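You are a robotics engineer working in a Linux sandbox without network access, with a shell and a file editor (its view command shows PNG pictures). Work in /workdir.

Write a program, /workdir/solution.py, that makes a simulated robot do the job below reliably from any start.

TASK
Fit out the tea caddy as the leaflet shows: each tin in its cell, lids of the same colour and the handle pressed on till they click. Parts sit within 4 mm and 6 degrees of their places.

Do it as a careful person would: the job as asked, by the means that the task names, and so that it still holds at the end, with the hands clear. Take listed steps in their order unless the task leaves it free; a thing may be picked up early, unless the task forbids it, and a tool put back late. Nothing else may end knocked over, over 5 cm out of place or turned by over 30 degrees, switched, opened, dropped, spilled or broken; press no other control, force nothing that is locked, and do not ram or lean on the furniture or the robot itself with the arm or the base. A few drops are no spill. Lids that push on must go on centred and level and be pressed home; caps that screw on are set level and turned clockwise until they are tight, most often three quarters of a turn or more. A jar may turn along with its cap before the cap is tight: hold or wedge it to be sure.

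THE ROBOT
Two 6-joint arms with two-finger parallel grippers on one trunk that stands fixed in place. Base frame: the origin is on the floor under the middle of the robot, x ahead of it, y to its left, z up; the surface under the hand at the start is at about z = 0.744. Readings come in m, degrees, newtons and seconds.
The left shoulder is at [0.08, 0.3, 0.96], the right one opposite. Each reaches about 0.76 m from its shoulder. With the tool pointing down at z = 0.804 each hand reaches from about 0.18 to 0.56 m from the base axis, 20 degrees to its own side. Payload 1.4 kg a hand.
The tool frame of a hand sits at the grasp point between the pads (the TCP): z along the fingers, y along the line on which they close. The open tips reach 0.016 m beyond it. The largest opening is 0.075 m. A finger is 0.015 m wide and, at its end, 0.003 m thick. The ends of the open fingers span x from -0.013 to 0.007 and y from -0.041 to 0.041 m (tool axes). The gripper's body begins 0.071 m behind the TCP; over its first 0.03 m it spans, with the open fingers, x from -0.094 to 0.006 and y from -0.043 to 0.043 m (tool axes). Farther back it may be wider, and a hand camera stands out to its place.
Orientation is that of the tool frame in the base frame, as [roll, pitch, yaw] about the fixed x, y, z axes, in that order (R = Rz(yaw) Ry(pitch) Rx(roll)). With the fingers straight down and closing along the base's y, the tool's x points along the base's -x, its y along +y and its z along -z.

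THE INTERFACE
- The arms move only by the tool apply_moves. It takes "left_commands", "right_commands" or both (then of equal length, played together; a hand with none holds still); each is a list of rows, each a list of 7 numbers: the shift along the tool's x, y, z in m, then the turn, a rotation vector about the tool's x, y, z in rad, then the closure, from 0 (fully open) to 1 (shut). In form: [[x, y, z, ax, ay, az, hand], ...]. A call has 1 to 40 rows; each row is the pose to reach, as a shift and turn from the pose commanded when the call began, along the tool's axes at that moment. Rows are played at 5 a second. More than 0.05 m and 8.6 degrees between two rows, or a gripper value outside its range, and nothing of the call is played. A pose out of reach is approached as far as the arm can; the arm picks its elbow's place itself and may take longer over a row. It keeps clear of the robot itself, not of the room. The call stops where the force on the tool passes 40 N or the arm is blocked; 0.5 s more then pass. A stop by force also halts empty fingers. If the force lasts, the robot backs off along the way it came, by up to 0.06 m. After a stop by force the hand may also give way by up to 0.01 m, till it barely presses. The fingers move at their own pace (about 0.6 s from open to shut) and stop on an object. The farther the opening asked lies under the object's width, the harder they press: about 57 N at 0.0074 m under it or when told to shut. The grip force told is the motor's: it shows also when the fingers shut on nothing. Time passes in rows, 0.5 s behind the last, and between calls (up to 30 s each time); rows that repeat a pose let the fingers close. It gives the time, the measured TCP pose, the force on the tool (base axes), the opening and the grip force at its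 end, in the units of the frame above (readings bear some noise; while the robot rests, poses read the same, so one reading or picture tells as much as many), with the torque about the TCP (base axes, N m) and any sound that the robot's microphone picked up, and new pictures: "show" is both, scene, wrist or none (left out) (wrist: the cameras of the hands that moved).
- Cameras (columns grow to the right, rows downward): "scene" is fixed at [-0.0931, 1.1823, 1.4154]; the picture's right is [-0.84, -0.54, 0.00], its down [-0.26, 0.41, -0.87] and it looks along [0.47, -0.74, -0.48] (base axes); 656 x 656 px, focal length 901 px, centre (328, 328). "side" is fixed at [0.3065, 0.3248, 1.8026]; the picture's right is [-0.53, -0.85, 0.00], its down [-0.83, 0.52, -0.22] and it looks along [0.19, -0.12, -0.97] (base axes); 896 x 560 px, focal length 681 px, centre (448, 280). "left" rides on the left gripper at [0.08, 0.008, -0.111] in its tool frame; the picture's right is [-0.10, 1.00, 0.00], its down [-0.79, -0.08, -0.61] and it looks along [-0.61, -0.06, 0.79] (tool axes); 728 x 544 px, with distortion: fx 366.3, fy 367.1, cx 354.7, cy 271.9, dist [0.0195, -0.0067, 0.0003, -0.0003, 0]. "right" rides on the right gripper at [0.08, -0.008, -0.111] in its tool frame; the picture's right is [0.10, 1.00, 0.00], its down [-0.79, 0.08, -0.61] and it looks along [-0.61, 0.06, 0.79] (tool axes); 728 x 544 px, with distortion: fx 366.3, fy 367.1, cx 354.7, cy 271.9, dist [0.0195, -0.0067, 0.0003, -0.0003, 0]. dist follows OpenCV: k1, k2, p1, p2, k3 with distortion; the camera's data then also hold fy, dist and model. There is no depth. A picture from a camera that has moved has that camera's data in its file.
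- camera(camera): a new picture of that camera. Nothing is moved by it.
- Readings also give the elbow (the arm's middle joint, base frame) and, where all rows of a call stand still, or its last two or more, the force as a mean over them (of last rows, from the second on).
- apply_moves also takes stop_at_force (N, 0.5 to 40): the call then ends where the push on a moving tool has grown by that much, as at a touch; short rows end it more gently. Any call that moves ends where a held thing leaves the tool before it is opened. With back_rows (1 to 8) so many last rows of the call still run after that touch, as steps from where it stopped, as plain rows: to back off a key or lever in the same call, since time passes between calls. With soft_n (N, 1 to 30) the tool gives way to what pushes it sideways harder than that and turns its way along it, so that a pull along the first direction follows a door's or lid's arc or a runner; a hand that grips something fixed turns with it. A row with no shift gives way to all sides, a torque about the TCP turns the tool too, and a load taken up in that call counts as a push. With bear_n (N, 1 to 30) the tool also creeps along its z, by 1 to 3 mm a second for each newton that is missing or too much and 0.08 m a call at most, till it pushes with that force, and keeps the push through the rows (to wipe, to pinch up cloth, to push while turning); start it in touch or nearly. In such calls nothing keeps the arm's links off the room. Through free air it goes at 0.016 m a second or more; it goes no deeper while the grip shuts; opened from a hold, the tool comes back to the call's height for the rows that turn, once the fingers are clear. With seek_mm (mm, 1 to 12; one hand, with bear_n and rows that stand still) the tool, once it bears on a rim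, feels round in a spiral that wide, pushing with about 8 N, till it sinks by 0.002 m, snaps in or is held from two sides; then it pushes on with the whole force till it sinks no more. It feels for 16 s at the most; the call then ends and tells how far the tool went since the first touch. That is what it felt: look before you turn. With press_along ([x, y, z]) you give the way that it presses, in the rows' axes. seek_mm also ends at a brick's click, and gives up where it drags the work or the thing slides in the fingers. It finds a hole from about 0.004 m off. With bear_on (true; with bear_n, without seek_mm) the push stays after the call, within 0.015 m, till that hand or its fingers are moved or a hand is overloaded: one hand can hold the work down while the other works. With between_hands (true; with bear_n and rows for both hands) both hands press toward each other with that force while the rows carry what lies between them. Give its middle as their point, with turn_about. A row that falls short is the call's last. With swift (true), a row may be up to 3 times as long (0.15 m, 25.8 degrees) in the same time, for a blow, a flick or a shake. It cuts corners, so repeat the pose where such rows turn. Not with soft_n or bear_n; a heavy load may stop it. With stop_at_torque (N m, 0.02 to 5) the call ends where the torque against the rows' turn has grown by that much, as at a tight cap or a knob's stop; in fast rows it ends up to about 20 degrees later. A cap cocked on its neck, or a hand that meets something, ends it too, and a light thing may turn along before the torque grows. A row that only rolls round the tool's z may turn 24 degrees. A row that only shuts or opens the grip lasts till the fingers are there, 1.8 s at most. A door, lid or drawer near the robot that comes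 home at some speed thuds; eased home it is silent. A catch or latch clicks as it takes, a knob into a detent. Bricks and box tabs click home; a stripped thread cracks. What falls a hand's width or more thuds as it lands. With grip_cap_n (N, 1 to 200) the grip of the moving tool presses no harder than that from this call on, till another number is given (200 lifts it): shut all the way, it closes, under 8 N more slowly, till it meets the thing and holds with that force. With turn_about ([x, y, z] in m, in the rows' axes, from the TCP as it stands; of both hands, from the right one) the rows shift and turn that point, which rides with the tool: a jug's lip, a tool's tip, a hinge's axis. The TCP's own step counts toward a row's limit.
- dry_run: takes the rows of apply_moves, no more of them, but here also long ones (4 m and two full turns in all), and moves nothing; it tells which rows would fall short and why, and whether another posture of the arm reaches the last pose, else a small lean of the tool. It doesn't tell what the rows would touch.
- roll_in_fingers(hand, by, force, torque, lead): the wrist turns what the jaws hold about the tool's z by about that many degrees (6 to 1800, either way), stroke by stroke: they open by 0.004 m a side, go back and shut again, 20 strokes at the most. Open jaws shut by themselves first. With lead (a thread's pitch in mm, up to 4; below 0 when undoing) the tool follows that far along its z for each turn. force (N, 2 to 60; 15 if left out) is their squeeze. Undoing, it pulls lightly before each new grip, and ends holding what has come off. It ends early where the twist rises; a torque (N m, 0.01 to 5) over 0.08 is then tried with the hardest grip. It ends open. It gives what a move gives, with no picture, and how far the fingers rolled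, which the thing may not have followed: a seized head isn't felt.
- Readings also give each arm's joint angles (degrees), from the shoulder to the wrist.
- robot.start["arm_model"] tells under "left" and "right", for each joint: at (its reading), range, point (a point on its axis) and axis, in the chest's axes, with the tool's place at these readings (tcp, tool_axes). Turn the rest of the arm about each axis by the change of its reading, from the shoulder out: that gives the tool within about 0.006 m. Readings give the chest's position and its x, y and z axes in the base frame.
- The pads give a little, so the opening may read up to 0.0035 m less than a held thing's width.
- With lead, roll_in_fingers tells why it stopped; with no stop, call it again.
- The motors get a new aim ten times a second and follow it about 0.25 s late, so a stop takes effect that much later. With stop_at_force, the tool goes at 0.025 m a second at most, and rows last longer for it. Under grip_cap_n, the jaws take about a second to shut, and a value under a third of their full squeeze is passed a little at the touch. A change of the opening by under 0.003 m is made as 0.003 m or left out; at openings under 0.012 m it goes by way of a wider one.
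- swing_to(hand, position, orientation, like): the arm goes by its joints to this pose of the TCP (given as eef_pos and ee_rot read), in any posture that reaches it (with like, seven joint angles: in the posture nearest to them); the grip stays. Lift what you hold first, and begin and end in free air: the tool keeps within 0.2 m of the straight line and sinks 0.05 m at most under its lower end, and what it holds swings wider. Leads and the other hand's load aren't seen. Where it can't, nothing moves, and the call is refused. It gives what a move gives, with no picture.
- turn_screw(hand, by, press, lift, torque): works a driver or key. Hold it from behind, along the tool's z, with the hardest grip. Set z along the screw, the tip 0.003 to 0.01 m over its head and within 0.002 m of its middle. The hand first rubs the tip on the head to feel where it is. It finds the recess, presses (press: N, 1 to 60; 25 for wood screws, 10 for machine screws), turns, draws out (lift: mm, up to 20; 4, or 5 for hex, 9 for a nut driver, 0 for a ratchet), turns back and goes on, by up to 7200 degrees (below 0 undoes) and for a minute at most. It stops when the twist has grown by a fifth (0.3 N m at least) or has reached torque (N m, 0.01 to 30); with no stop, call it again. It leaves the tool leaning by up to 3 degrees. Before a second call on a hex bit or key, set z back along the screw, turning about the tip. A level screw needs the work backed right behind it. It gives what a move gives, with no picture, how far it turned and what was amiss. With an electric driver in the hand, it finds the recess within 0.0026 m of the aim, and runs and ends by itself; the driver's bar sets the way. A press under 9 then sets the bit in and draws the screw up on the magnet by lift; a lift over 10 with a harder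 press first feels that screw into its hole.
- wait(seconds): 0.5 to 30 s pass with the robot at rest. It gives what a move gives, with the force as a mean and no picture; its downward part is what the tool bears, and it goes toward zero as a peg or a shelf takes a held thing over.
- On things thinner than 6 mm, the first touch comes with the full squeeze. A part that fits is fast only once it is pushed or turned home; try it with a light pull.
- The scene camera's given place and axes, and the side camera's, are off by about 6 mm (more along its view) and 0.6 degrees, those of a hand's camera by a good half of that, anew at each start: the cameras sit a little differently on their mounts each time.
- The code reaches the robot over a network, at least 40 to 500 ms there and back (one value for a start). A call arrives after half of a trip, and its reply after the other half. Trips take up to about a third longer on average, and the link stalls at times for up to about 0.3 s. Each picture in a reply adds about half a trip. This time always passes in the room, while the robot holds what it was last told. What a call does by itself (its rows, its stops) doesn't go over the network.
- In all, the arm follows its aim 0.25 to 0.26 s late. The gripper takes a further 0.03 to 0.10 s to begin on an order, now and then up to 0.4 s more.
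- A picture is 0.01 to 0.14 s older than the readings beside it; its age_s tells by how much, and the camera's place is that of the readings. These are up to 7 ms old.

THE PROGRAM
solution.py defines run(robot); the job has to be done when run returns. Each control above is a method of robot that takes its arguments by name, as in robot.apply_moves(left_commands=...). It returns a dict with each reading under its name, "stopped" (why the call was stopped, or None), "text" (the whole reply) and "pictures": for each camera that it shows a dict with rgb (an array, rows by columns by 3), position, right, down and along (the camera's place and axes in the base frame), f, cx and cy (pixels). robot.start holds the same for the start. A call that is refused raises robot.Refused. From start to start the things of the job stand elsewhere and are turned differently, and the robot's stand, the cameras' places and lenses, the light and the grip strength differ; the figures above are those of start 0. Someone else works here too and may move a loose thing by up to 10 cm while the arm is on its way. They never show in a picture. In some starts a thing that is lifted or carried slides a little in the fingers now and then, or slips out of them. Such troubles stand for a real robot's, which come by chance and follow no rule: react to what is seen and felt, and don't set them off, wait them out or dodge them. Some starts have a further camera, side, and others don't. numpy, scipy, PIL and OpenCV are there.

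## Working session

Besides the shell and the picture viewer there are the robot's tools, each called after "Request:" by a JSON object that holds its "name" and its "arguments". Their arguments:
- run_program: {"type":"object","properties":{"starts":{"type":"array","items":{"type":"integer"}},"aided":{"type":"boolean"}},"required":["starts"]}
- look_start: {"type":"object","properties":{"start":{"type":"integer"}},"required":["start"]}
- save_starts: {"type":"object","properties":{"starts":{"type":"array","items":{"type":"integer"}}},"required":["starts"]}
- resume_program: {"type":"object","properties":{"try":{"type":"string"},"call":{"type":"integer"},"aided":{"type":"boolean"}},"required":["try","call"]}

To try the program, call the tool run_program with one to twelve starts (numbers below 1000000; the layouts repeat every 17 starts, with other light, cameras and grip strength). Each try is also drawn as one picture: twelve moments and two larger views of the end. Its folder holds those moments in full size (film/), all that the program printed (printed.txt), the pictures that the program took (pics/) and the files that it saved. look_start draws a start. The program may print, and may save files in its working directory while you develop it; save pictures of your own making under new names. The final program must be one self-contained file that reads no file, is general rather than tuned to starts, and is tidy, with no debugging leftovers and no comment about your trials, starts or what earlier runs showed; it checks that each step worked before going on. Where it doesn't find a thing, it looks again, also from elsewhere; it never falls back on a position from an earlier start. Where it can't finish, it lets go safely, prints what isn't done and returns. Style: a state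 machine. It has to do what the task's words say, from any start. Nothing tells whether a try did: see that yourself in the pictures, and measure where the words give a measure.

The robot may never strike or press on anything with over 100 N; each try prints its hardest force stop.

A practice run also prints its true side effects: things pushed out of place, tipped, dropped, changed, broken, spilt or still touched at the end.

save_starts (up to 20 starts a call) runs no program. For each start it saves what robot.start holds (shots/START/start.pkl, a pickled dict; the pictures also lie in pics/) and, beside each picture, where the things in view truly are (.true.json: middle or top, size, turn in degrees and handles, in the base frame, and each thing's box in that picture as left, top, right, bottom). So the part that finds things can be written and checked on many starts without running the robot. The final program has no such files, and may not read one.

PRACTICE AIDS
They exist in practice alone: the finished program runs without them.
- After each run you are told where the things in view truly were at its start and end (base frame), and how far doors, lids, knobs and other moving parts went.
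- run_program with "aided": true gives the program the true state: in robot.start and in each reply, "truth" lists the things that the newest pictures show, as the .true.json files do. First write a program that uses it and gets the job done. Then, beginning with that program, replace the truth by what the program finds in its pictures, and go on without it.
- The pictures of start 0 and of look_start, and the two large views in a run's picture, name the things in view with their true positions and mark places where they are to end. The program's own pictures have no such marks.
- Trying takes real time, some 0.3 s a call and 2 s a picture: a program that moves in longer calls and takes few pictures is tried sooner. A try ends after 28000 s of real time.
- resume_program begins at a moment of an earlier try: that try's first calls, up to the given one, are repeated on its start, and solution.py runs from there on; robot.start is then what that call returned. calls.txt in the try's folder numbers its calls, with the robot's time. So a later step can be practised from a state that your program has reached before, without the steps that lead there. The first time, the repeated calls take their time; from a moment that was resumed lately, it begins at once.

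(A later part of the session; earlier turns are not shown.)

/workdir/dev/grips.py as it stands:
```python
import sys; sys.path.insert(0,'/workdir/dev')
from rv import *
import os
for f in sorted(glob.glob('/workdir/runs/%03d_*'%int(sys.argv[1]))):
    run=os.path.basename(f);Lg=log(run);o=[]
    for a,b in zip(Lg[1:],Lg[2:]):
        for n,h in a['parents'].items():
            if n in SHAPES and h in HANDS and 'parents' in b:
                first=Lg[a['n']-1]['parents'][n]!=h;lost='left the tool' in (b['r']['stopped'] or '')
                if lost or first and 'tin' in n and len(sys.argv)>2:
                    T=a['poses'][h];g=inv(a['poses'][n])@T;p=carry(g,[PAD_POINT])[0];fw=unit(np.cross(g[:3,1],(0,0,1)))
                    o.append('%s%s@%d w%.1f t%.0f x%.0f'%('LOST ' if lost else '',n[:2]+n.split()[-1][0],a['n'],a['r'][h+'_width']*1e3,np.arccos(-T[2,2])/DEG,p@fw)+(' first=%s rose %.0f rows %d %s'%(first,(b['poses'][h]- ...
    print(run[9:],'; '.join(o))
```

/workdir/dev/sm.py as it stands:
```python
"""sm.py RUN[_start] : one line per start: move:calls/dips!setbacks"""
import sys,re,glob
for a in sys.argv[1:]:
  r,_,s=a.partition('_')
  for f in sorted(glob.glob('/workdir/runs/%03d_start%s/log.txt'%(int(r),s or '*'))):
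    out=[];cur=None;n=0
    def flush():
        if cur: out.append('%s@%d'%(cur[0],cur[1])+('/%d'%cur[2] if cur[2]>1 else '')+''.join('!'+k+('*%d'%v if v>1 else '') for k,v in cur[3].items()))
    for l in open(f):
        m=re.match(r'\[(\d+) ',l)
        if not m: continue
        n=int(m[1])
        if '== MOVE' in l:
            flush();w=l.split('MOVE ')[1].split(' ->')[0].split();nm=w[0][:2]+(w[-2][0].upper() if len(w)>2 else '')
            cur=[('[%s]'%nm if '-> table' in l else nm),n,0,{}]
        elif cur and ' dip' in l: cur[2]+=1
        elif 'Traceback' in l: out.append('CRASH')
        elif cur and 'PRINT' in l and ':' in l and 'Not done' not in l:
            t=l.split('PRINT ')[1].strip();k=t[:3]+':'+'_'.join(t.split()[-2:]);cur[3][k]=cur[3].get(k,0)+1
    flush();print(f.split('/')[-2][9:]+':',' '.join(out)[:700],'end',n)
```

Request:
{"name": "run_program", "arguments": {"starts": [29,33,0,4,7,8,2,14], "aided": true}}

```text
start 29: the program ran to its end; ended at 2869 s after 1201 calls; force stops 0; side effects: caddy tin purple is still touched; picture: runs/018_start29/film.png
truly, at the start (base frame, m): tea caddy middle [0.437, 0.13, 0.756], turned -81.0 degrees; long divider middle [0.564, -0.134, 0.758], turned -65.0 degrees; short divider middle [0.491, -0.168, 0.758], turned -65.0 degrees; short divider middle [0.528, -0.151, 0.758], turned -65.0 degrees; green tea tin middle [0.336, 0.377, 0.77], turned -107.0 degrees; red tea tin middle [0.423, 0.342, 0.77], turned 16.0 degrees; yellow tea tin middle [0.352, 0.295, 0.77], turned 161.0 degrees; blue tea tin middle [0.593, 0.174, 0.77], turned -87.0 degrees; orange tea tin middle [0.253, 0.318, 0.77], turned 62.0 degrees; purple tea tin middle [0.527, 0.31, 0.77], turned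 166.0 degrees; green tin lid middle [0.319, 0.039, 0.741], turned 116.0 degrees; red tin lid middle [0.229, 0.217, 0.741], turned -133.0 degrees; yellow tin lid middle [0.287, 0.131, 0.741], turned -61.0 degrees; blue tin lid middle [0.344, -0.231, 0.741], turned -12.0 degrees; orange tin lid middle [0.386, -0.083, 0.741], turned -163.0 degrees; purple tin lid middle [0.287, -0.105, 0.741], turned 180.0 degrees
truly, at the end (base frame, m): tea caddy middle [0.43, 0.122, 0.756], turned -80.0 degrees; long divider middle [0.43, 0.122, 0.759], turned 100.0 degrees; short divider middle [0.435, 0.093, 0.759], turned 10.0 degrees; short divider middle [0.425, 0.151, 0.759], turned 10.0 degrees; green tea tin middle [0.448, 0.186, 0.776], turned -47.0 degrees; red tea tin middle [0.458, 0.129, 0.776], turned -4.0 degrees; yellow tea tin middle [0.467, 0.07, 0.776], turned -139.0 degrees; blue tea tin middle [0.593, 0.174, 0.77], turned -87.0 degrees; orange tea tin middle [0.253, 0.318, 0.77], turned 62.0 degrees; purple tea tin middle [0.411, 0.06, 0.793], turned -94.0 degrees; green tin lid middle [0.319, 0.039, 0.741], turned 116.0 degrees; red tin lid middle [0.229, 0.217, 0.741], turned -133.0 degrees; yellow tin lid middle [0.287, 0.131, 0.741], turned -61.0 degrees; blue tin lid middle [0.344, -0.231, 0.741], turned -12.0 degrees; orange tin lid middle [0.386, -0.083, 0.741], turned -163.0 degrees; purple tin lid middle [0.287, -0.105, 0.741], turned 180.0 degrees
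              ~~~~~~~~~~~~~~~~~~~~~~^^^^^^^^^^^^^^^^^^^^^^^^^^^^^^^^^^^^^^^^^^^^^^^^^^^^^^^^^^^^^^^^^^^^^^^^^^^^^
  File "solution.py", line 2071, in call
    if _N[0] > 1200: raise RuntimeError('too many calls')
                     ^^^^^^^^^^^^^^^^^^^^^^^^^^^^^^^^^^^^
RuntimeError: too many calls

start 33: the program ran to its end; ended at 2788 s after 1201 calls; force stops 4, the hardest at 44 N; side effects: caddy rack is still touched; caddy cross1 is still touched; picture: runs/018_start33/film.png
truly, at the start (base frame, m): tea caddy middle [0.529, 0.007, 0.754], turned 89.0 degrees; long divider middle [0.507, -0.235, 0.756], turned -100.0 degrees; short divider middle [0.429, -0.221, 0.756], turned -100.0 degrees; short divider middle [0.468, -0.228, 0.756], turned -100.0 degrees; green tea tin middle [0.632, 0.293, 0.767], turned -26.0 degrees; red tea tin middle [0.442, 0.346, 0.767], turned 94.0 degrees; yellow tea tin middle [0.459, 0.265, 0.767], turned -13.0 degrees; blue tea tin middle [0.758, 0.318, 0.767], turned -97.0 degrees; orange tea tin middle [0.659, 0.008, 0.767], turned -160.0 degrees; purple tea tin middle [0.718, 0.12, 0.767], turned -73.0 degrees; green tin lid middle [0.367, -0.124, 0.739], turned 75.0 degrees; red tin lid middle [0.466, 0.177, 0.739], turned 157.0 degrees; yellow tin lid middle [0.665, -0.11, 0.739], turned 134.0 degrees; blue tin lid middle [0.317, -0.224, 0.739], turned 169.0 degrees; orange tin lid middle [0.389, -0.385, 0.739], turned -58.0 degrees; purple tin lid middle [0.409, 0.094, 0.739], turned 13.0 degrees
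truly, at the end (base frame, m): tea caddy middle [0.506, -0.008, 0.754], turned 95.0 degrees; long divider middle [0.507, -0.008, 0.757], turned -85.0 degrees; short divider middle [0.374, -0.209, 0.756], turned -112.0 degrees; short divider middle [0.412, -0.224, 0.77], turned -111.0 degrees; green tea tin middle [0.632, 0.293, 0.767], turned -26.0 degrees; red tea tin middle [0.442, 0.346, 0.767], turned 94.0 degrees; yellow tea tin middle [0.459, 0.265, 0.767], turned -13.0 degrees; blue tea tin middle [0.758, 0.318, 0.767], turned -97.0 degrees; orange tea tin middle [0.659, 0.008, 0.767], turned -160.0 degrees; purple tea tin middle [0.718, 0.12, 0.767], turned -73.0 degrees; green tin lid middle [0.364, -0.122, 0.739], turned 76.0 degrees; red tin lid middle [0.466, 0.177, 0.739], turned 157.0 degrees; yellow tin lid middle [0.665, -0.11, 0.739], turned 134.0 degrees; blue tin lid middle [0.317, -0.224, 0.739], turned 169.0 degrees; orange tin lid middle [0.389, -0.385, 0.739], turned -58.0 degrees; purple tin lid middle [0.408, 0.094, 0.739], turned 12.0 degrees
              ~~~~~~~~~~~~~~~~~~~~~~^^^^^^^^^^^^^^^^^^^^^^^^^^^^^^^^^^^^^^^^^^^^^^^^^^^^^^^^^^^^^^^^^^^^^^^^^^^^^
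  File "solution.py", line 2071, in call
    if _N[0] > 1200: raise RuntimeError('too many calls')
                     ^^^^^^^^^^^^^^^^^^^^^^^^^^^^^^^^^^^^
RuntimeError: too many calls

start 0: the program ran to its end; ended at 1849 s after 851 calls; force stops 0; side effects: none; picture: runs/018_start0/film.png
truly, at the start (base frame, m): tea caddy middle [0.527, 0.186, 0.766], turned -84.0 degrees; long divider middle [0.655, -0.04, 0.768], turned -87.0 degrees; short divider middle [0.575, -0.044, 0.768], turned -87.0 degrees; short divider middle [0.615, -0.042, 0.768], turned -87.0 degrees; green tea tin middle [0.339, 0.387, 0.779], turned -168.0 degrees; red tea tin middle [0.451, 0.381, 0.779], turned 99.0 degrees; yellow tea tin middle [0.641, 0.268, 0.779], turned -166.0 degrees; blue tea tin middle [0.653, 0.123, 0.779], turned 71.0 degrees; orange tea tin middle [0.385, 0.247, 0.779], turned 168.0 degrees; purple tea tin middle [0.548, 0.367, 0.779], turned 20.0 degrees; green tin lid middle [0.42, -0.048, 0.751], turned 166.0 degrees; red tin lid middle [0.346, 0.524, 0.751], turned -77.0 degrees; yellow tin lid middle [0.392, 0.08, 0.751], turned 52.0 degrees; blue tin lid middle [0.473, -0.18, 0.751], turned 81.0 degrees; orange tin lid middle [0.362, -0.2, 0.751], turned 71.0 degrees; purple tin lid middle [0.378, 0.165, 0.751], turned 25.0 degrees
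truly, at the end (base frame, m): tea caddy middle [0.523, 0.187, 0.766], turned -84.0 degrees; long divider middle [0.522, 0.187, 0.769], turned -84.0 degrees; short divider middle [0.526, 0.158, 0.769], turned 6.0 degrees; short divider middle [0.519, 0.217, 0.769], turned 6.0 degrees; green tea tin middle [0.546, 0.251, 0.785], turned -92.0 degrees; red tea tin middle [0.55, 0.192, 0.785], turned -104.0 degrees; yellow tea tin middle [0.556, 0.133, 0.785], turned 170.0 degrees; blue tea tin middle [0.485, 0.244, 0.785], turned 56.0 degrees; orange tea tin middle [0.491, 0.184, 0.785], turned -147.0 degrees; purple tea tin middle [0.498, 0.123, 0.785], turned -14.0 degrees; green tin lid middle [0.546, 0.251, 0.819], turned 31.0 degrees; red tin lid middle [0.55, 0.192, 0.819], turned -41.0 degrees; yellow tin lid middle [0.556, 0.133, 0.819], turned 48.0 degrees; blue tin lid middle [0.485, 0.244, 0.819], turned -112.0 degrees; orange tin lid middle [0.491, 0.184, 0.819], turned 168.0 degrees; purple tin lid middle [0.498, 0.123, 0.819], turned -18.0 degrees
The caddy is fitted out. | moves 21 setbacks 0

start 4: the program ran to its end; ended at 1769 s after 711 calls; force stops 0; side effects: none; picture: runs/018_start4/film.png
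truly, at the start (base frame, m): tea caddy middle [0.498, 0.125, 0.762], turned -80.0 degrees; long divider middle [0.689, -0.091, 0.764], turned -84.0 degrees; short divider middle [0.609, -0.099, 0.764], turned -84.0 degrees; short divider middle [0.649, -0.095, 0.764], turned -84.0 degrees; green tea tin middle [0.45, 0.468, 0.775], turned 117.0 degrees; red tea tin middle [0.429, 0.272, 0.775], turned -7.0 degrees; yellow tea tin middle [0.358, 0.481, 0.775], turned 75.0 degrees; blue tea tin middle [0.559, 0.297, 0.775], turned 87.0 degrees; orange tea tin middle [0.338, 0.374, 0.775], turned -106.0 degrees; purple tea tin middle [0.546, 0.421, 0.775], turned -141.0 degrees; green tin lid middle [0.623, 0.223, 0.747], turned -57.0 degrees; red tin lid middle [0.237, 0.469, 0.747], turned -171.0 degrees; yellow tin lid middle [0.425, -0.077, 0.747], turned -23.0 degrees; blue tin lid middle [0.337, -0.114, 0.747], turned -34.0 degrees; orange tin lid middle [0.486, -0.213, 0.747], turned -107.0 degrees; purple tin lid middle [0.244, 0.383, 0.747], turned 91.0 degrees
truly, at the end (base frame, m): tea caddy middle [0.496, 0.126, 0.762], turned -80.0 degrees; long divider middle [0.495, 0.126, 0.765], turned -80.0 degrees; short divider middle [0.5, 0.097, 0.765], turned 10.0 degrees; short divider middle [0.49, 0.156, 0.765], turned 10.0 degrees; green tea tin middle [0.512, 0.19, 0.781], turned 88.0 degrees; red tea tin middle [0.522, 0.134, 0.781], turned -35.0 degrees; yellow tea tin middle [0.532, 0.075, 0.781], turned 15.0 degrees; blue tea tin middle [0.454, 0.179, 0.781], turned 147.0 degrees; orange tea tin middle [0.464, 0.123, 0.781], turned -7.0 degrees; purple tea tin middle [0.474, 0.064, 0.781], turned -32.0 degrees; green tin lid middle [0.512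, 0.19, 0.815], turned -92.0 degrees; red tin lid middle [0.522, 0.134, 0.815], turned -141.0 degrees; yellow tin lid middle [0.532, 0.075, 0.815], turned -133.0 degrees; blue tin lid middle [0.454, 0.179, 0.815], turned 16.0 degrees; orange tin lid middle [0.464, 0.123, 0.815], turned 42.0 degrees; purple tin lid middle [0.474, 0.064, 0.815], turned -49.0 degrees
The caddy is fitted out. | moves 24 setbacks 1

start 7: the program ran to its end; ended at 3159 s after 1201 calls; force stops 0; side effects: none; picture: runs/018_start7/film.png
truly, at the start (base frame, m): tea caddy middle [0.534, 0.052, 0.756], turned -96.0 degrees; long divider middle [0.62, -0.194, 0.758], turned -86.0 degrees; short divider middle [0.54, -0.2, 0.758], turned -86.0 degrees; short divider middle [0.58, -0.197, 0.758], turned -86.0 degrees; green tea tin middle [0.421, 0.395, 0.769], turned -47.0 degrees; red tea tin middle [0.655, 0.363, 0.769], turned 42.0 degrees; yellow tea tin middle [0.402, 0.172, 0.769], turned 159.0 degrees; blue tea tin middle [0.592, 0.257, 0.769], turned 1.0 degrees; orange tea tin middle [0.39, 0.261, 0.769], turned -178.0 degrees; purple tea tin middle [0.473, 0.258, 0.769], turned 76.0 degrees; green tin lid middle [0.366, -0.048, 0.741], turned 89.0 degrees; red tin lid middle [0.672, 0.071, 0.741], turned 164.0 degrees; yellow tin lid middle [0.458, -0.363, 0.741], turned -97.0 degrees; blue tin lid middle [0.381, -0.259, 0.741], turned 170.0 degrees; orange tin lid middle [0.453, -0.255, 0.741], turned -99.0 degrees; purple tin lid middle [0.41, 0.028, 0.741], turned 3.0 degrees
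truly, at the end (base frame, m): tea caddy middle [0.468, 0.05, 0.756], turned -72.0 degrees; long divider middle [0.468, 0.05, 0.759], turned -72.0 degrees; short divider middle [0.459, 0.078, 0.759], turned -162.0 degrees; short divider middle [0.477, 0.022, 0.759], turned -162.0 degrees; green tea tin middle [0.477, 0.115, 0.775], turned -100.0 degrees; red tea tin middle [0.494, 0.06, 0.775], turned -162.0 degrees; yellow tea tin middle [0.514, 0.003, 0.775], turned 176.0 degrees; blue tea tin middle [0.42, 0.096, 0.775], turned -112.0 degrees; orange tea tin middle [0.439, 0.042, 0.775], turned 80.0 degrees; purple tea tin middle [0.456, -0.015, 0.775], turned 34.0 degrees; green tin lid middle [0.477, 0.115, 0.809], turned -54.0 degrees; red tin lid middle [0.494, 0.06, 0.809], turned 161.0 degrees; yellow tin lid middle [0.514, 0.003, 0.809], turned -49.0 degrees; blue tin lid middle [0.42, 0.096, 0.809], turned -123.0 degrees; orange tin lid middle [0.439, 0.042, 0.809], turned 129.0 degrees; purple tin lid middle [0.456, -0.015, 0.809], turned 170.0 degrees
              ~~~~~~~~~~~~~~~~~~~~~~^^^^^^^^^^^^^^^^^^^^^^^^^^^^^^^^^^^^^^^^^^^^^^^^^^^^^^^^^^^^^^^^^^^^^^^^^^^^^
  File "solution.py", line 2071, in call
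    if _N[0] > 1200: raise RuntimeError('too many calls')
                     ^^^^^^^^^^^^^^^^^^^^^^^^^^^^^^^^^^^^
RuntimeError: too many calls

start 8: the program ran to its end; ended at 2210 s after 1016 calls; force stops 0; side effects: none; picture: runs/018_start8/film.png
truly, at the start (base frame, m): tea caddy middle [0.544, 0.033, 0.771], turned -99.0 degrees; long divider middle [0.595, -0.239, 0.773], turned -95.0 degrees; short divider middle [0.515, -0.232, 0.773], turned -95.0 degrees; short divider middle [0.555, -0.236, 0.773], turned -95.0 degrees; green tea tin middle [0.594, 0.245, 0.784], turned 81.0 degrees; red tea tin middle [0.43, 0.446, 0.784], turned 11.0 degrees; yellow tea tin middle [0.678, 0.024, 0.784], turned -85.0 degrees; blue tea tin middle [0.521, 0.359, 0.784], turned 102.0 degrees; orange tea tin middle [0.335, 0.352, 0.784], turned -72.0 degrees; purple tea tin middle [0.676, 0.36, 0.784], turned 75.0 degrees; green tin lid middle [0.394, 0.112, 0.756], turned 19.0 degrees; red tin lid middle [0.418, 0.2, 0.756], turned -9.0 degrees; yellow tin lid middle [0.4, -0.201, 0.756], turned 3.0 degrees; blue tin lid middle [0.39, -0.106, 0.756], turned 99.0 degrees; orange tin lid middle [0.384, 0.003, 0.756], turned -67.0 degrees; purple tin lid middle [0.417, 0.307, 0.756], turned -166.0 degrees
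truly, at the end (base frame, m): tea caddy middle [0.498, 0.013, 0.771], turned -99.0 degrees; long divider middle [0.498, 0.013, 0.774], turned -99.0 degrees; short divider middle [0.503, 0.042, 0.774], turned 171.0 degrees; short divider middle [0.493, -0.016, 0.774], turned 171.0 degrees; green tea tin middle [0.535, 0.069, 0.79], turned 62.0 degrees; red tea tin middle [0.526, 0.011, 0.79], turned -77.0 degrees; yellow tea tin middle [0.515, -0.051, 0.79], turned -15.0 degrees; blue tea tin middle [0.477, 0.076, 0.79], turned -170.0 degrees; orange tea tin middle [0.467, 0.02, 0.79], turned -144.0 degrees; purple tea tin middle [0.458, -0.04, 0.79], turned 95.0 degrees; green tin lid middle [0.535, 0.069, 0.824], turned 0.0 degrees; red tin lid middle [0.526, 0.011, 0.824], turned -8.0 degrees; yellow tin lid middle [0.515, -0.051, 0.824], turned -87.0 degrees; blue tin lid middle [0.477, 0.076, 0.824], turned 118.0 degrees; orange tin lid middle [0.467, 0.02, 0.824], turned -68.0 degrees; purple tin lid middle [0.458, -0.04, 0.824], turned 126.0 degrees
The caddy is fitted out. | moves 20 setbacks 1

start 2: the program ran to its end; ended at 125 s after 31 calls; force stops 0; side effects: none; picture: runs/018_start2/film.png
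truly, at the start (base frame, m): tea caddy middle [0.624, -0.019, 0.769], turned 22.0 degrees; long divider middle [0.779, -0.236, 0.771], turned -68.0 degrees; short divider middle [0.704, -0.266, 0.771], turned -68.0 degrees; short divider middle [0.742, -0.251, 0.771], turned -68.0 degrees; green tea tin middle [0.528, 0.336, 0.783], turned -81.0 degrees; red tea tin middle [0.664, 0.277, 0.783], turned 118.0 degrees; yellow tea tin middle [0.469, 0.184, 0.783], turned 83.0 degrees; blue tea tin middle [0.433, 0.282, 0.783], turned 109.0 degrees; orange tea tin middle [0.512, 0.1, 0.783], turned 161.0 degrees; purple tea tin middle [0.606, 0.398, 0.783], turned -33.0 degrees; green tin lid middle [0.472, -0.113, 0.754], turned 1.0 degrees; red tin lid middle [0.378, 0.198, 0.754], turned 15.0 degrees; yellow tin lid middle [0.599, -0.166, 0.754], turned -79.0 degrees; blue tin lid middle [0.532, -0.413, 0.754], turned -179.0 degrees; orange tin lid middle [0.608, -0.297, 0.754], turned -4.0 degrees; purple tin lid middle [0.631, 0.155, 0.754], turned 20.0 degrees
truly, at the end (base frame, m): tea caddy middle [0.624, -0.019, 0.769], turned 22.0 degrees; long divider middle [0.779, -0.236, 0.771], turned -68.0 degrees; short divider middle [0.704, -0.266, 0.771], turned -68.0 degrees; short divider middle [0.742, -0.251, 0.771], turned -68.0 degrees; green tea tin middle [0.528, 0.336, 0.783], turned -81.0 degrees; red tea tin middle [0.664, 0.277, 0.783], turned 118.0 degrees; yellow tea tin middle [0.469, 0.184, 0.783], turned 83.0 degrees; blue tea tin middle [0.433, 0.282, 0.783], turned 109.0 degrees; orange tea tin middle [0.428, 0.093, 0.783], turned 154.0 degrees; purple tea tin middle [0.606, 0.398, 0.783], turned -33.0 degrees; green tin lid middle [0.428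, -0.169, 0.754], turned 170.0 degrees; red tin lid middle [0.378, 0.198, 0.754], turned 15.0 degrees; yellow tin lid middle [0.599, -0.166, 0.754], turned -79.0 degrees; blue tin lid middle [0.532, -0.413, 0.754], turned -179.0 degrees; orange tin lid middle [0.608, -0.297, 0.754], turned -4.0 degrees; purple tin lid middle [0.631, 0.155, 0.754], turned 20.0 degrees
Not done: long divider, first short divider, second short di | moves 3 setbacks 0

start 14: the program ran to its end; ended at 3005 s after 1165 calls; force stops 0; side effects: none; picture: runs/018_start14/film.png
truly, at the start (base frame, m): tea caddy middle [0.725, 0.168, 0.755], turned -111.0 degrees; long divider middle [0.564, -0.251, 0.757], turned -123.0 degrees; short divider middle [0.497, -0.208, 0.757], turned -123.0 degrees; short divider middle [0.531, -0.23, 0.757], turned -123.0 degrees; green tea tin middle [0.443, 0.258, 0.769], turned 3.0 degrees; red tea tin middle [0.587, 0.374, 0.769], turned 49.0 degrees; yellow tea tin middle [0.473, 0.334, 0.769], turned -110.0 degrees; blue tea tin middle [0.598, 0.205, 0.769], turned 143.0 degrees; orange tea tin middle [0.736, 0.361, 0.769], turned 58.0 degrees; purple tea tin middle [0.527, 0.083, 0.769], turned 169.0 degrees; green tin lid middle [0.378, -0.247, 0.74], turned -159.0 degrees; red tin lid middle [0.434, 0.091, 0.74], turned 77.0 degrees; yellow tin lid middle [0.382, -0.03, 0.74], turned 7.0 degrees; blue tin lid middle [0.544, -0.047, 0.74], turned -38.0 degrees; orange tin lid middle [0.718, -0.256, 0.74], turned -121.0 degrees; purple tin lid middle [0.399, -0.157, 0.74], turned -134.0 degrees
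truly, at the end (base frame, m): tea caddy middle [0.515, 0.029, 0.755], turned -99.0 degrees; long divider middle [0.514, 0.029, 0.758], turned -99.0 degrees; short divider middle [0.51, 0.001, 0.758], turned 171.0 degrees; short divider middle [0.519, 0.059, 0.758], turned 171.0 degrees; green tea tin middle [0.551, 0.083, 0.775], turned -39.0 degrees; red tea tin middle [0.542, 0.027, 0.775], turned -19.0 degrees; yellow tea tin middle [0.532, -0.032, 0.775], turned 180.0 degrees; blue tea tin middle [0.493, 0.094, 0.775], turned 135.0 degrees; orange tea tin middle [0.484, 0.035, 0.775], turned 78.0 degrees; purple tea tin middle [0.476, -0.023, 0.775], turned 128.0 degrees; green tin lid middle [0.551, 0.083, 0.808], turned -77.0 degrees; red tin lid middle [0.542, 0.027, 0.808], turned 38.0 degrees; yellow tin lid middle [0.532, -0.032, 0.808], turned 12.0 degrees; blue tin lid middle [0.493, 0.094, 0.808], turned 42.0 degrees; orange tin lid middle [0.718, -0.256, 0.74], turned -121.0 degrees; purple tin lid middle [0.399, -0.157, 0.74], turned -134.0 degrees
Not done: orange lid, purple lid, handle | moves 39 setbacks 21
```

```bash
cd /workdir && export OMP_NUM_THREADS=1 && python dev/sm.py 18 | cut -c1-560; python dev/grips.py 18
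```

```text
0: [blL]@8 [ra]@23 [ra]@38 loD@51/3 fiD@162/5 seD@282/2 yeT@356 reT@388 grT@419 puT@449 orT@475 blT@506 yeL@535 reL@556/2 grL@587/2 puL@638/2 orL@664 blL@689/2 ha@736/4 [ra]@832 end 851
14: [blL]@8 [blT]@26 [puT]@44 [blT]@59 [ca]@77 loD@104/7 fiD@322/3 seD@415/4 grT@558 reT@583 yeT@617 blT@646 orT@679 puT@707 grL@736/5 reL@828/13!ENT:go_in yeL@1023/2 blL@1074/5 orL@1143!REA:free_path orL@1145!REA:free_path orL@1146!REA:free_path orL@1147!REA:free_path orL@1148!REA:free_path orL@1149!REA:free_path orL@1150!REA:free_path orL@1151!REA:free_path orL@1152!REA:free_path orL@1153!REA:free_path orL@1154!REA:free_path orL@1155!REA:free_path orL@1156!REA:free_path orL@1157!REA:free_path orL@1158!REA:free_path orL@1159!REA:free_path orL@1160!REA:f
2: [orT]@8 [grL]@14 end 31
29: loD@8/17!ENT:go_in*2 fiD@458/12!ENT:go_in seD@775/11!ENT:go_in yeT@1086 reT@1121 grT@1147 CRASH puT@1176 end 1201
33: loD@8 CRASH fiD@49/55!ENT:of_reach!REC:of_reach*2!ENT:measured_one*4!LOW:is_stuck!ENT:go_in*5 end 1201
4: [yeL]@8 [orL]@27 [ra]@43 loD@65 fiD@112/2 seD@152/3 yeT@197/2 reT@240 grT@266 puT@292 orT@316 blT@340 yeL@365 reL@390/2 grL@429!GRI:green_lid grL@438 grL@442/2 puL@468/2 orL@510 blL@546 ha@579/3 [ra]@687 end 711
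7: [orL]@8 [puL]@23 [ca]@39 [ra]@62 [ca]@76 [ra]@89 loD@102/7 fiD@280/12!ENT:go_in seD@631 yeT@671 reT@703!LIF:measured_one grT@716 [reT]@742 [reT]@760 reT@776 puT@803 orT@831 blT@863 yeL@901 reL@945/2 grL@997 puL@1025/2 orL@1060/4 blL@1100/2 CRASH ha@1140 end 1201
8: [ca]@8 [ra]@25 loD@39/4 fiD@161/11!ENT:go_in seD@476 grT@535 reT@567 yeT@596/2 blT@631 orT@669 puT@693 grL@717 reL@746/3 yeL@780/2 blL@823 orL@860/2 puL@887 ha@927/3 [ra]@998 end 1016
0 
14 
2 
29 
33 
4 
7 LOST ret@711 w48.8 t38 x0 first=True rose 53 rows 10 row 10
8 
```

```bash
cd /workdir && wc -l src/*.py && cat src/j_job.py
```

```text
   189 src/a_geometry.py
   191 src/b_shapes.py
   112 src/c_picture.py
   276 src/d_world.py
   210 src/e_lookout.py
   193 src/f_arms.py
   151 src/g_planner.py
   326 src/h_strategy.py
   402 src/j_job.py
  2050 total


# ---------------------------------------------------------------- the job

SURVEY = ((0, 0, 220, 40, 0, -5, 0), (32, 42, 260, 50, -15, 8, 8), (-10, 10, 300, 40, 25, 15, -10),
          (-42, -32, 260, 50, 15, 8, -8))
SEARCH_PLACES = ((700, 0), (700, 300), (700, -300), (550, 600), (450, 0), (400, 300), (400, -300), (500, -600))
PECKS = np.array([(0, 0), (0, 0), (0, 1), (0, -1), (1.5, 0), (-1.5, 0), (0, 1.8), (0, -1.8)])
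HOVER, STRIDE = 4.5, 12.0
PRESSES = (6, 13, 19, 25, 31)
WIGGLE = np.array([(1, 0), (0, 1), (-1, 0), (0, -1)] * 2 + [(0, 0)])
NARROW = 8.0
MOST_TRIES, MOST_SETBACKS, MOST_MOVES = 3, 20, 70


class State(Enum):
    """Each state's value names the method of Job that does its work and returns the next state."""
    SURVEY = "survey"
    CHOOSE = "choose"
    SEARCH = "search"
    REACH = "reach"
    GRIP = "grip"
    SLIDE = "slide"
    LIFT = "lift"
    CARRY = "carry"
    ENTER = "enter"
    LOWER = "lower"
    PRESS = "press"
    RELEASE = "release"
    CHECK = "check"
    RECOVER = "recover"
    FINISH = "finish"
    DONE = "done"


class Job:
    def __init__(self, robot):
        self.robot, self.arms = robot, Arms(robot)
        self.world, self.ground = self.arms.world, Ground()
        self.lookout, self.planner = Lookout(self.world), Planner(self.world, self.ground)
        self.strategy = Strategy(self.planner)
        self.todo, self.given_up = [name for step in STEPS for name in step], []
        self.lenses, self.watching = {}, []
        self.move = self.origin = self.clear_height = self.rack_home = self.front = None
        self.moves = self.setbacks = self.tries = 0

    def run(self):
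        state = State.SURVEY
        while state is not State.DONE:
            try:
                state = getattr(self, state.value)()
            except (Setback, self.robot.Refused) as trouble:
                print(f"{state.name}: {trouble}")
                self.setbacks += 1
                state = State.DONE if state is State.FINISH else State.RECOVER
        left = self.given_up + self.todo
        print("Not done: " + ", ".join(left) if left else "The caddy is fitted out.")

    # ---- looking

    def study(self, pictures, wanted=(), mapping=False):
        seen = set()
        for picture in pictures:
            seen.update(self.lookout.study(picture, set(wanted) - seen))
            self.lenses[picture.hand] = picture
            if mapping:
                self.ground.study(self.world, picture)
        return seen

    def look(self, *hands, show="wrist", **options):
        return self.study(self.arms.pictures(hands, show), **options)

    def aim_camera(self, hand, points, axis, postures=()):
        """Brings an empty hand to where its camera sees the points, clear of these postures of the other arm."""
        view = self.planner.viewpoint(hand, self.lenses[hand], points, axis, [*postures, self.arms.joints(OTHER[hand])])
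        if view is not None:
            self.arms.set_opening(hand, NARROW)
            with suppress(Setback):
                self.travel(hand, view)

    def look_at(self, points, wanted, axis=(0, 0, 1)):
        hand = min((hand for hand in HANDS if not self.planner.load(hand)),
                   key=lambda hand: norm(points.mean(0) - SHOULDER[hand]))
        if not self.planner.load(OTHER[hand]):
            self.rest(OTHER[hand])
        self.aim_camera(hand, points, axis)
        return self.look(hand, OTHER[hand], show="both", wanted=wanted)

    def missing(self):
        needed = ["caddy", *("rack" if name in RACKED else name for name in self.todo)]
        return [name for name in needed if not self.lookout.sightings[name]]

    def find(self, name):
        """Looks for a thing where it was last, and then all over the table."""
        places = [self.world.pose(name)[:2, 3]] * 3 if name in self.world.bodies else []
        for place in (*places, *SEARCH_PLACES):
            points = carry(self.world.pose("table") @ shift(*place), drum((50, 15), (150, 15)))
            if name in self.look_at(points, [name]):
                return
        raise Setback(f"the {name} is nowhere to be seen")

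    # ---- moving

    def travel(self, hand, goal):
        if np.abs(goal - self.arms.joints(hand)).max() > 2.5 * DEG:
            opening = max(self.arms.opening(hand), (1 - self.arms.closure[hand]) * WIDE_OPEN)
            self.arms.follow({hand: self.planner.route(hand, goal, opening)}, 0.7 if self.planner.load(hand) else 1)

    def rest(self, hand):
        self.travel(hand, REST[hand])

    def withdraw(self):
        """Takes the hand straight up from among the things."""
        if self.clear_height:
            tool = self.world.pose(self.move.hand)
            height, self.clear_height = self.clear_height - tool[2, 3], None
            self.arms.go(self.move.hand, shift(z=height) @ tool, 0.25, learning=0.5 * (height > 15))

    def over_thing(self, height):
        return shift(z=height) @ self.world.pose(self.move.name) @ self.move.grip

    def over_seat(self, height, offset=(0, 0)):
        """The tool's pose that holds the thing so high over its seat."""
        return shift(z=height) @ self.seat_pose() @ shift(*offset) @ inv(self.world.bodies[self.move.name].pose)

    def seat_pose(self):
        return self.world.pose(self.move.seat.parent) @ self.move.seat.pose

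    def misfit(self):
        """Where the ends of the thing's foot are, from their places in the seat."""
        shape = SHAPES[self.move.name]
        ends = np.array([(shape.low[0], 0, 0), (shape.high[0], 0, 0)]) * (not shape.rings)
        return carry(inv(self.seat_pose()) @ self.world.pose(self.move.name), ends) - ends

    def holding(self):
        hand = self.move.hand
        return self.arms.opening(hand) > self.move.handling.width / 3 and self.arms.reply[hand + "_grasp_force"] > 4

    def check_grip(self):
        if not self.holding():
            raise Setback(f"the {self.move.name} has slipped out")

    def allow_slip(self, distance, angle):
        pads = adjoint(inv(self.world.bodies[self.move.name].pose) @ shift(*PAD_POINT))
        slip = spread(distance, 0.08 * distance, distance, 0.15 * distance, angle, 0.12 * distance)
        self.world.loosen(self.move.name, pads @ slip @ pads.T)

    def allow_nudge(self, name, amount):
        """Contact may have moved this thing and whatever it stands in."""
        while name != "table":
            body = self.world.bodies[name]
            self.world.loosen(name, level(body.pose, amount ** 2 * spread(1, 1, yaw=0.4)))
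            name = body.parent

    def sound(self):
        """After a touch, the heights of the thing's ends over its seat."""
        self.check_grip()
        self.allow_slip(0.3, 2.5)
        self.allow_nudge(self.move.seat.parent, 0.7)
        self.look(*self.watching)
        return self.misfit()[:, 2]

    def bear(self, force, wiggle):
        foot = self.world.bodies[self.move.name].pose[:3, 3]
        self.arms.push(self.move.hand, foot, *np.c_[wiggle * WIGGLE, np.full(len(WIGGLE), -force)])

    # ---- the states

    def survey(self):
        pictures = self.robot.start["pictures"]
        self.study([Picture(name, pictures[name]) for name in (*FIXED_CAMERAS, *HANDS) if name in pictures], mapping=True)
        for hand in HANDS:
            self.arms.set_opening(hand, NARROW)
        for *bearings, out, height, yaw, tilt, roll in SURVEY:
            self.arms.follow({hand: between(self.arms.joints(hand), stand_by(hand, bearing, out, height, yaw, tilt, roll))
                              for hand, bearing in zip(HANDS, bearings)})
            self.look(*HANDS, mapping=True)
        self.ground.finish(self.world)
        return State.CHOOSE

    def choose(self):
        self.moves += 1
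        if self.moves > MOST_MOVES or self.setbacks > MOST_SETBACKS:
            return State.FINISH
        votes = self.lookout.label_votes
        if not self.front and TINS[0] in self.todo[:1] and abs(votes) > 0.8:
            self.front = np.sign(votes)
            self.strategy.seats = leaflet(self.front)
        if self.missing() or not self.front and TINS[0] in self.todo[:1]:
            return State.SEARCH
        if not self.todo:
            self.move = self.rack_home is not None and self.strategy.restoring("rack", self.rack_home)
            return State.REACH if self.move else State.FINISH
        self.move = self.strategy.next_move(self.todo)
        if self.move:
            return State.REACH
        self.given_up += [name for name in self.todo if self.todo[0] in (name, self.strategy.seats[name].parent)]
        self.todo = [name for name in self.todo if name not in self.given_up]
        return State.FINISH if set(DIVIDERS) & set(self.given_up) else State.CHOOSE

    def search(self):
        if self.missing():
            self.find(self.missing()[0])
        else:
            caddy, votes = self.world.pose("caddy"), self.lookout.label_votes
            for side in SIDES:
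                self.look_at(carry(caddy, LABEL * (1, side, 1)), ["caddy"], caddy[:3, 1])
            if abs(self.lookout.label_votes) <= abs(votes):
                raise Setback("the caddy's label can't be seen")
        return State.CHOOSE

    def reach(self):
        name, hand, handling = self.move.name, self.move.hand, self.move.handling
        planned = self.over_thing(handling.lift)
        self.rest(OTHER[hand])
        self.arms.set_opening(hand, handling.opening)
        self.travel(hand, self.world.joints_for(hand, planned))
        holder = self.world.bodies[name].parent
        signs = {name, holder, *self.world.riders(name)}
        seen = signs & self.look(hand, wanted=signs)
        if not seen:
            self.aim_camera(OTHER[hand], carry(self.world.pose(name), SHAPES[name].spots), (0, 0, 1))
            seen = signs & self.look(OTHER[hand], hand, show="both", wanted=signs)
            self.rest(OTHER[hand])
        if not seen and self.world.match(self.lenses[hand], name).share > 0.3:
            self.lookout.sightings[name if holder == "table" else holder] = 0
            raise Setback(f"the {name} isn't where it was")
        return State.GRIP if alike(planned, self.over_thing(handling.lift), 8, 4) else State.CHOOSE

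    def grip(self):
        name, hand, handling = self.move.name, self.move.hand, self.move.handling
        self.clear_height = self.over_thing(handling.lift)[2, 3]
        self.arms.settle(hand, self.over_thing(0.6 * handling.lift), 2)
        if handling.press is not None:
            self.arms.go(hand, self.over_thing(-0.4 * handling.press))
            return State.SLIDE
        self.arms.go(hand, self.over_thing(0), 0.2)
        self.arms.settle(hand, self.over_thing(0), 1.5)
        self.arms.work_fingers(hand, handling.squeeze)
        if not self.holding() or self.arms.opening(hand) > handling.width + 3:
            raise Setback(f"the fingers missed the {name}")
        return State.SLIDE if name == "caddy" else State.LIFT

    def slide(self):
        name, hand, world = self.move.name, self.move.hand, self.world
        if name == "rack" and self.rack_home is None:
            self.rack_home = world.bodies[name].pose
        start = world.pose(name)
        grip, motion = inv(start) @ world.pose(hand), to_vector(inv(start) @ self.seat_pose())
        force = 2 * unit(rotate(start, motion[:3])) - (0, 0, self.move.handling.press or 0)
        try:
            self.arms.push(hand, FINGER_END[0], force * (0, 0, 1))
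            for share in (*np.linspace(0, 1, 2 + int(norm(motion[:3]) / 20))[1:], 1):
                tool = start @ to_pose(share * motion) @ grip
                self.arms.go(hand, tool, 0.2, effort=(FINGER_END[0], force))
                lag = (carry(tool, FINGER_END) - carry(world.pose(hand), FINGER_END))[0]
                force += 0.1 * lag * (1, 1, 0)
                if norm(force[:2]) > 12:
                    raise Setback(f"the {name} doesn't slide")
        finally:
            moved = inv(world.pose("table")) @ world.pose(hand) @ inv(grip)
            world.put(name, "table", shift(*moved[:2, 3]) @ turn("z", heading(moved)), spread(8, 8, yaw=4))
        return State.RELEASE

    def lift(self):
        name, hand, body = self.move.name, self.move.hand, self.world.bodies[self.move.name]
        self.origin, self.tries = Seat(body.parent, body.pose), 0
        if body.parent == "rack":
            self.origin = Seat("rack", upright(body.pose), RACK_TOP - RACK_FLOOR, 0.8)
        held = inv(self.world.pose(hand)) @ self.world.pose(name)
        self.allow_nudge(body.parent, 2)
        self.world.put(name, hand, shift(held[0, 3], 0, held[2, 3]) @ turn("y", np.arctan2(held[0, 2], held[2, 2])), spread())
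        self.allow_slip(2, 2.5)
        self.withdraw()
        self.check_grip()
        return State.CARRY

    def carry(self):
        name, hand, seat, lift = self.move.name, self.move.hand, self.move.seat, self.move.handling.lift
        planned = self.over_seat(lift)
        self.rest(OTHER[hand])
        self.travel(hand, self.world.joints_for(hand, planned))
        self.check_grip()
        self.watching = [hand]
        if name in RACKED:
            foot = grid(np.linspace(-1.05, 1.05, 9) * SHAPES[name].high[0], (-8, 8), (1, 25))
            postures = [self.world.joints_for(hand, self.over_seat(height)) for height in (lift, 0)]
            self.aim_camera(OTHER[hand], carry(self.seat_pose() @ shift(z=seat.depth), foot),
                            self.seat_pose()[:3, 1], postures)
            self.watching = [OTHER[hand], hand]
        seen = self.look(*self.watching, wanted=["caddy"] * (seat.parent != "table"))
        if seat.parent != "table" and not {"caddy", seat.parent} & seen:
            self.find("caddy")
        if alike(planned, self.over_seat(lift), 15, 8):
            return State.ENTER
        move = self.strategy.redirected(self.move, [seat])
        if not move:
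            self.tries = MOST_TRIES
            raise Setback(f"the hand can't bring the {name} to its seat")
        self.move = move
        return State.CARRY

    def enter(self):
        hand, seat = self.move.hand, self.move.seat
        self.arms.clicks, self.clear_height = 0, self.over_seat(self.move.handling.lift)[2, 3]
        if not seat.depth:
            self.arms.settle(hand, self.over_seat(0), 2, HOVER)
            self.arms.dip(hand, 2 * HOVER)
            return State.RELEASE
        self.arms.settle(hand, self.over_seat(seat.depth + 10), 3)
        drift = np.zeros(2)
        for peck in PECKS:
            for _ in range(4):
                if not self.arms.settle(hand, self.over_seat(seat.depth, (peck + drift) * seat.play), seat.play / 2, HOVER):
                    break
                self.check_grip()
                self.allow_slip(0.3, 0.4)
                self.look(*self.watching)
            self.arms.dip(hand, self.misfit()[:, 2].mean() - seat.depth + 7)
            heights = self.sound()
            if heights.max() < seat.depth - 3.2 or self.arms.clicks:
                return State.LOWER
            if heights.min() < seat.depth - 3.2:
                drift[0] = drift[0] / 2 + 0.7 * np.sign(heights[0] - heights[1])
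            self.arms.go(hand, shift(z=seat.depth + HOVER - heights.min()) @ self.world.pose(hand), 0.2)
        raise Setback(f"the {self.move.name} doesn't go in")

    def lower(self):
        hand, seat = self.move.hand, self.move.seat
        height, force, home = self.misfit()[:, 2].max(), 0, 7 if seat.clicks else 2 + 2 * seat.play
        while height > home and not self.arms.clicks:
            if force:
                self.bear(force, 2)
            else:
                self.arms.go(hand, self.over_seat(max(height - STRIDE, -4)), 0.12)
            before, height = height, self.sound().max()
            force = 0 if height < max(before - 3, home) else 2 + 1.5 * force
            if force > 20:
                raise Setback(f"the {self.move.name} is stuck")
        return State.PRESS

    def press(self):
        if not self.move.seat.clicks:
            self.bear(4, 0.7)
            return State.RELEASE
        for force in PRESSES:
            self.bear(force, 0)
            if self.arms.clicks:
                return State.RELEASE
        raise Setback(f"the {self.move.name} doesn't click")

    def release(self):
        name, hand, seat = self.move.name, self.move.hand, self.move.seat
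        self.arms.relax(hand)
        if self.planner.load(hand):
            self.check_grip()
            self.world.put(name, seat.parent, seat.pose, level(seat.pose, spread(*[0.6 * seat.play] * 2) + SEATED))
            self.allow_nudge(seat.parent, 1)
        self.arms.work_fingers(hand, self.move.handling.parting)
        self.withdraw()
        return State.CHECK

    def check(self):
        name, seat = self.move.name, self.move.seat
        if name not in self.look(self.move.hand, OTHER[self.move.hand], wanted=[name]) and seat.parent == "table":
            self.find(name)
        if seat.parent not in ("table", "rack"):
            self.todo.remove(name)
        return State.CHOOSE

    def recover(self):
        if self.setbacks > MOST_SETBACKS + 2 * MOST_TRIES:
            return State.FINISH
        if not self.move:
            return State.CHOOSE
        name, hand, handling = self.move.name, self.move.hand, self.move.handling
        if self.planner.load(hand) and self.holding():
            self.withdraw()
            self.tries += 1
            if self.tries >= MOST_TRIES:
                spots = [spot for spot, _ in self.strategy.spots(name)] if SHAPES[name].rings else [self.origin]
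                self.move = self.strategy.redirected(self.move, spots) or self.move
            return State.CARRY
        if self.planner.load(hand):
            self.lookout.sightings[name] = 0
            if name in RACKED:
                self.world.put(name, self.origin.parent, self.origin.pose, SLOT_PLAY)
                return State.FINISH
            self.world.put(name, "table", shift(*self.world.pose(name)[:2, 3]), NUDGE)
        self.arms.work_fingers(hand, max(self.arms.opening(hand), handling.parting))
        self.withdraw()
        return State.CHOOSE

    def finish(self):
        for hand in HANDS:
            self.rest(hand)
        self.look(*HANDS, show="both")
        return State.DONE


def run(robot):
    Job(robot).run()
```

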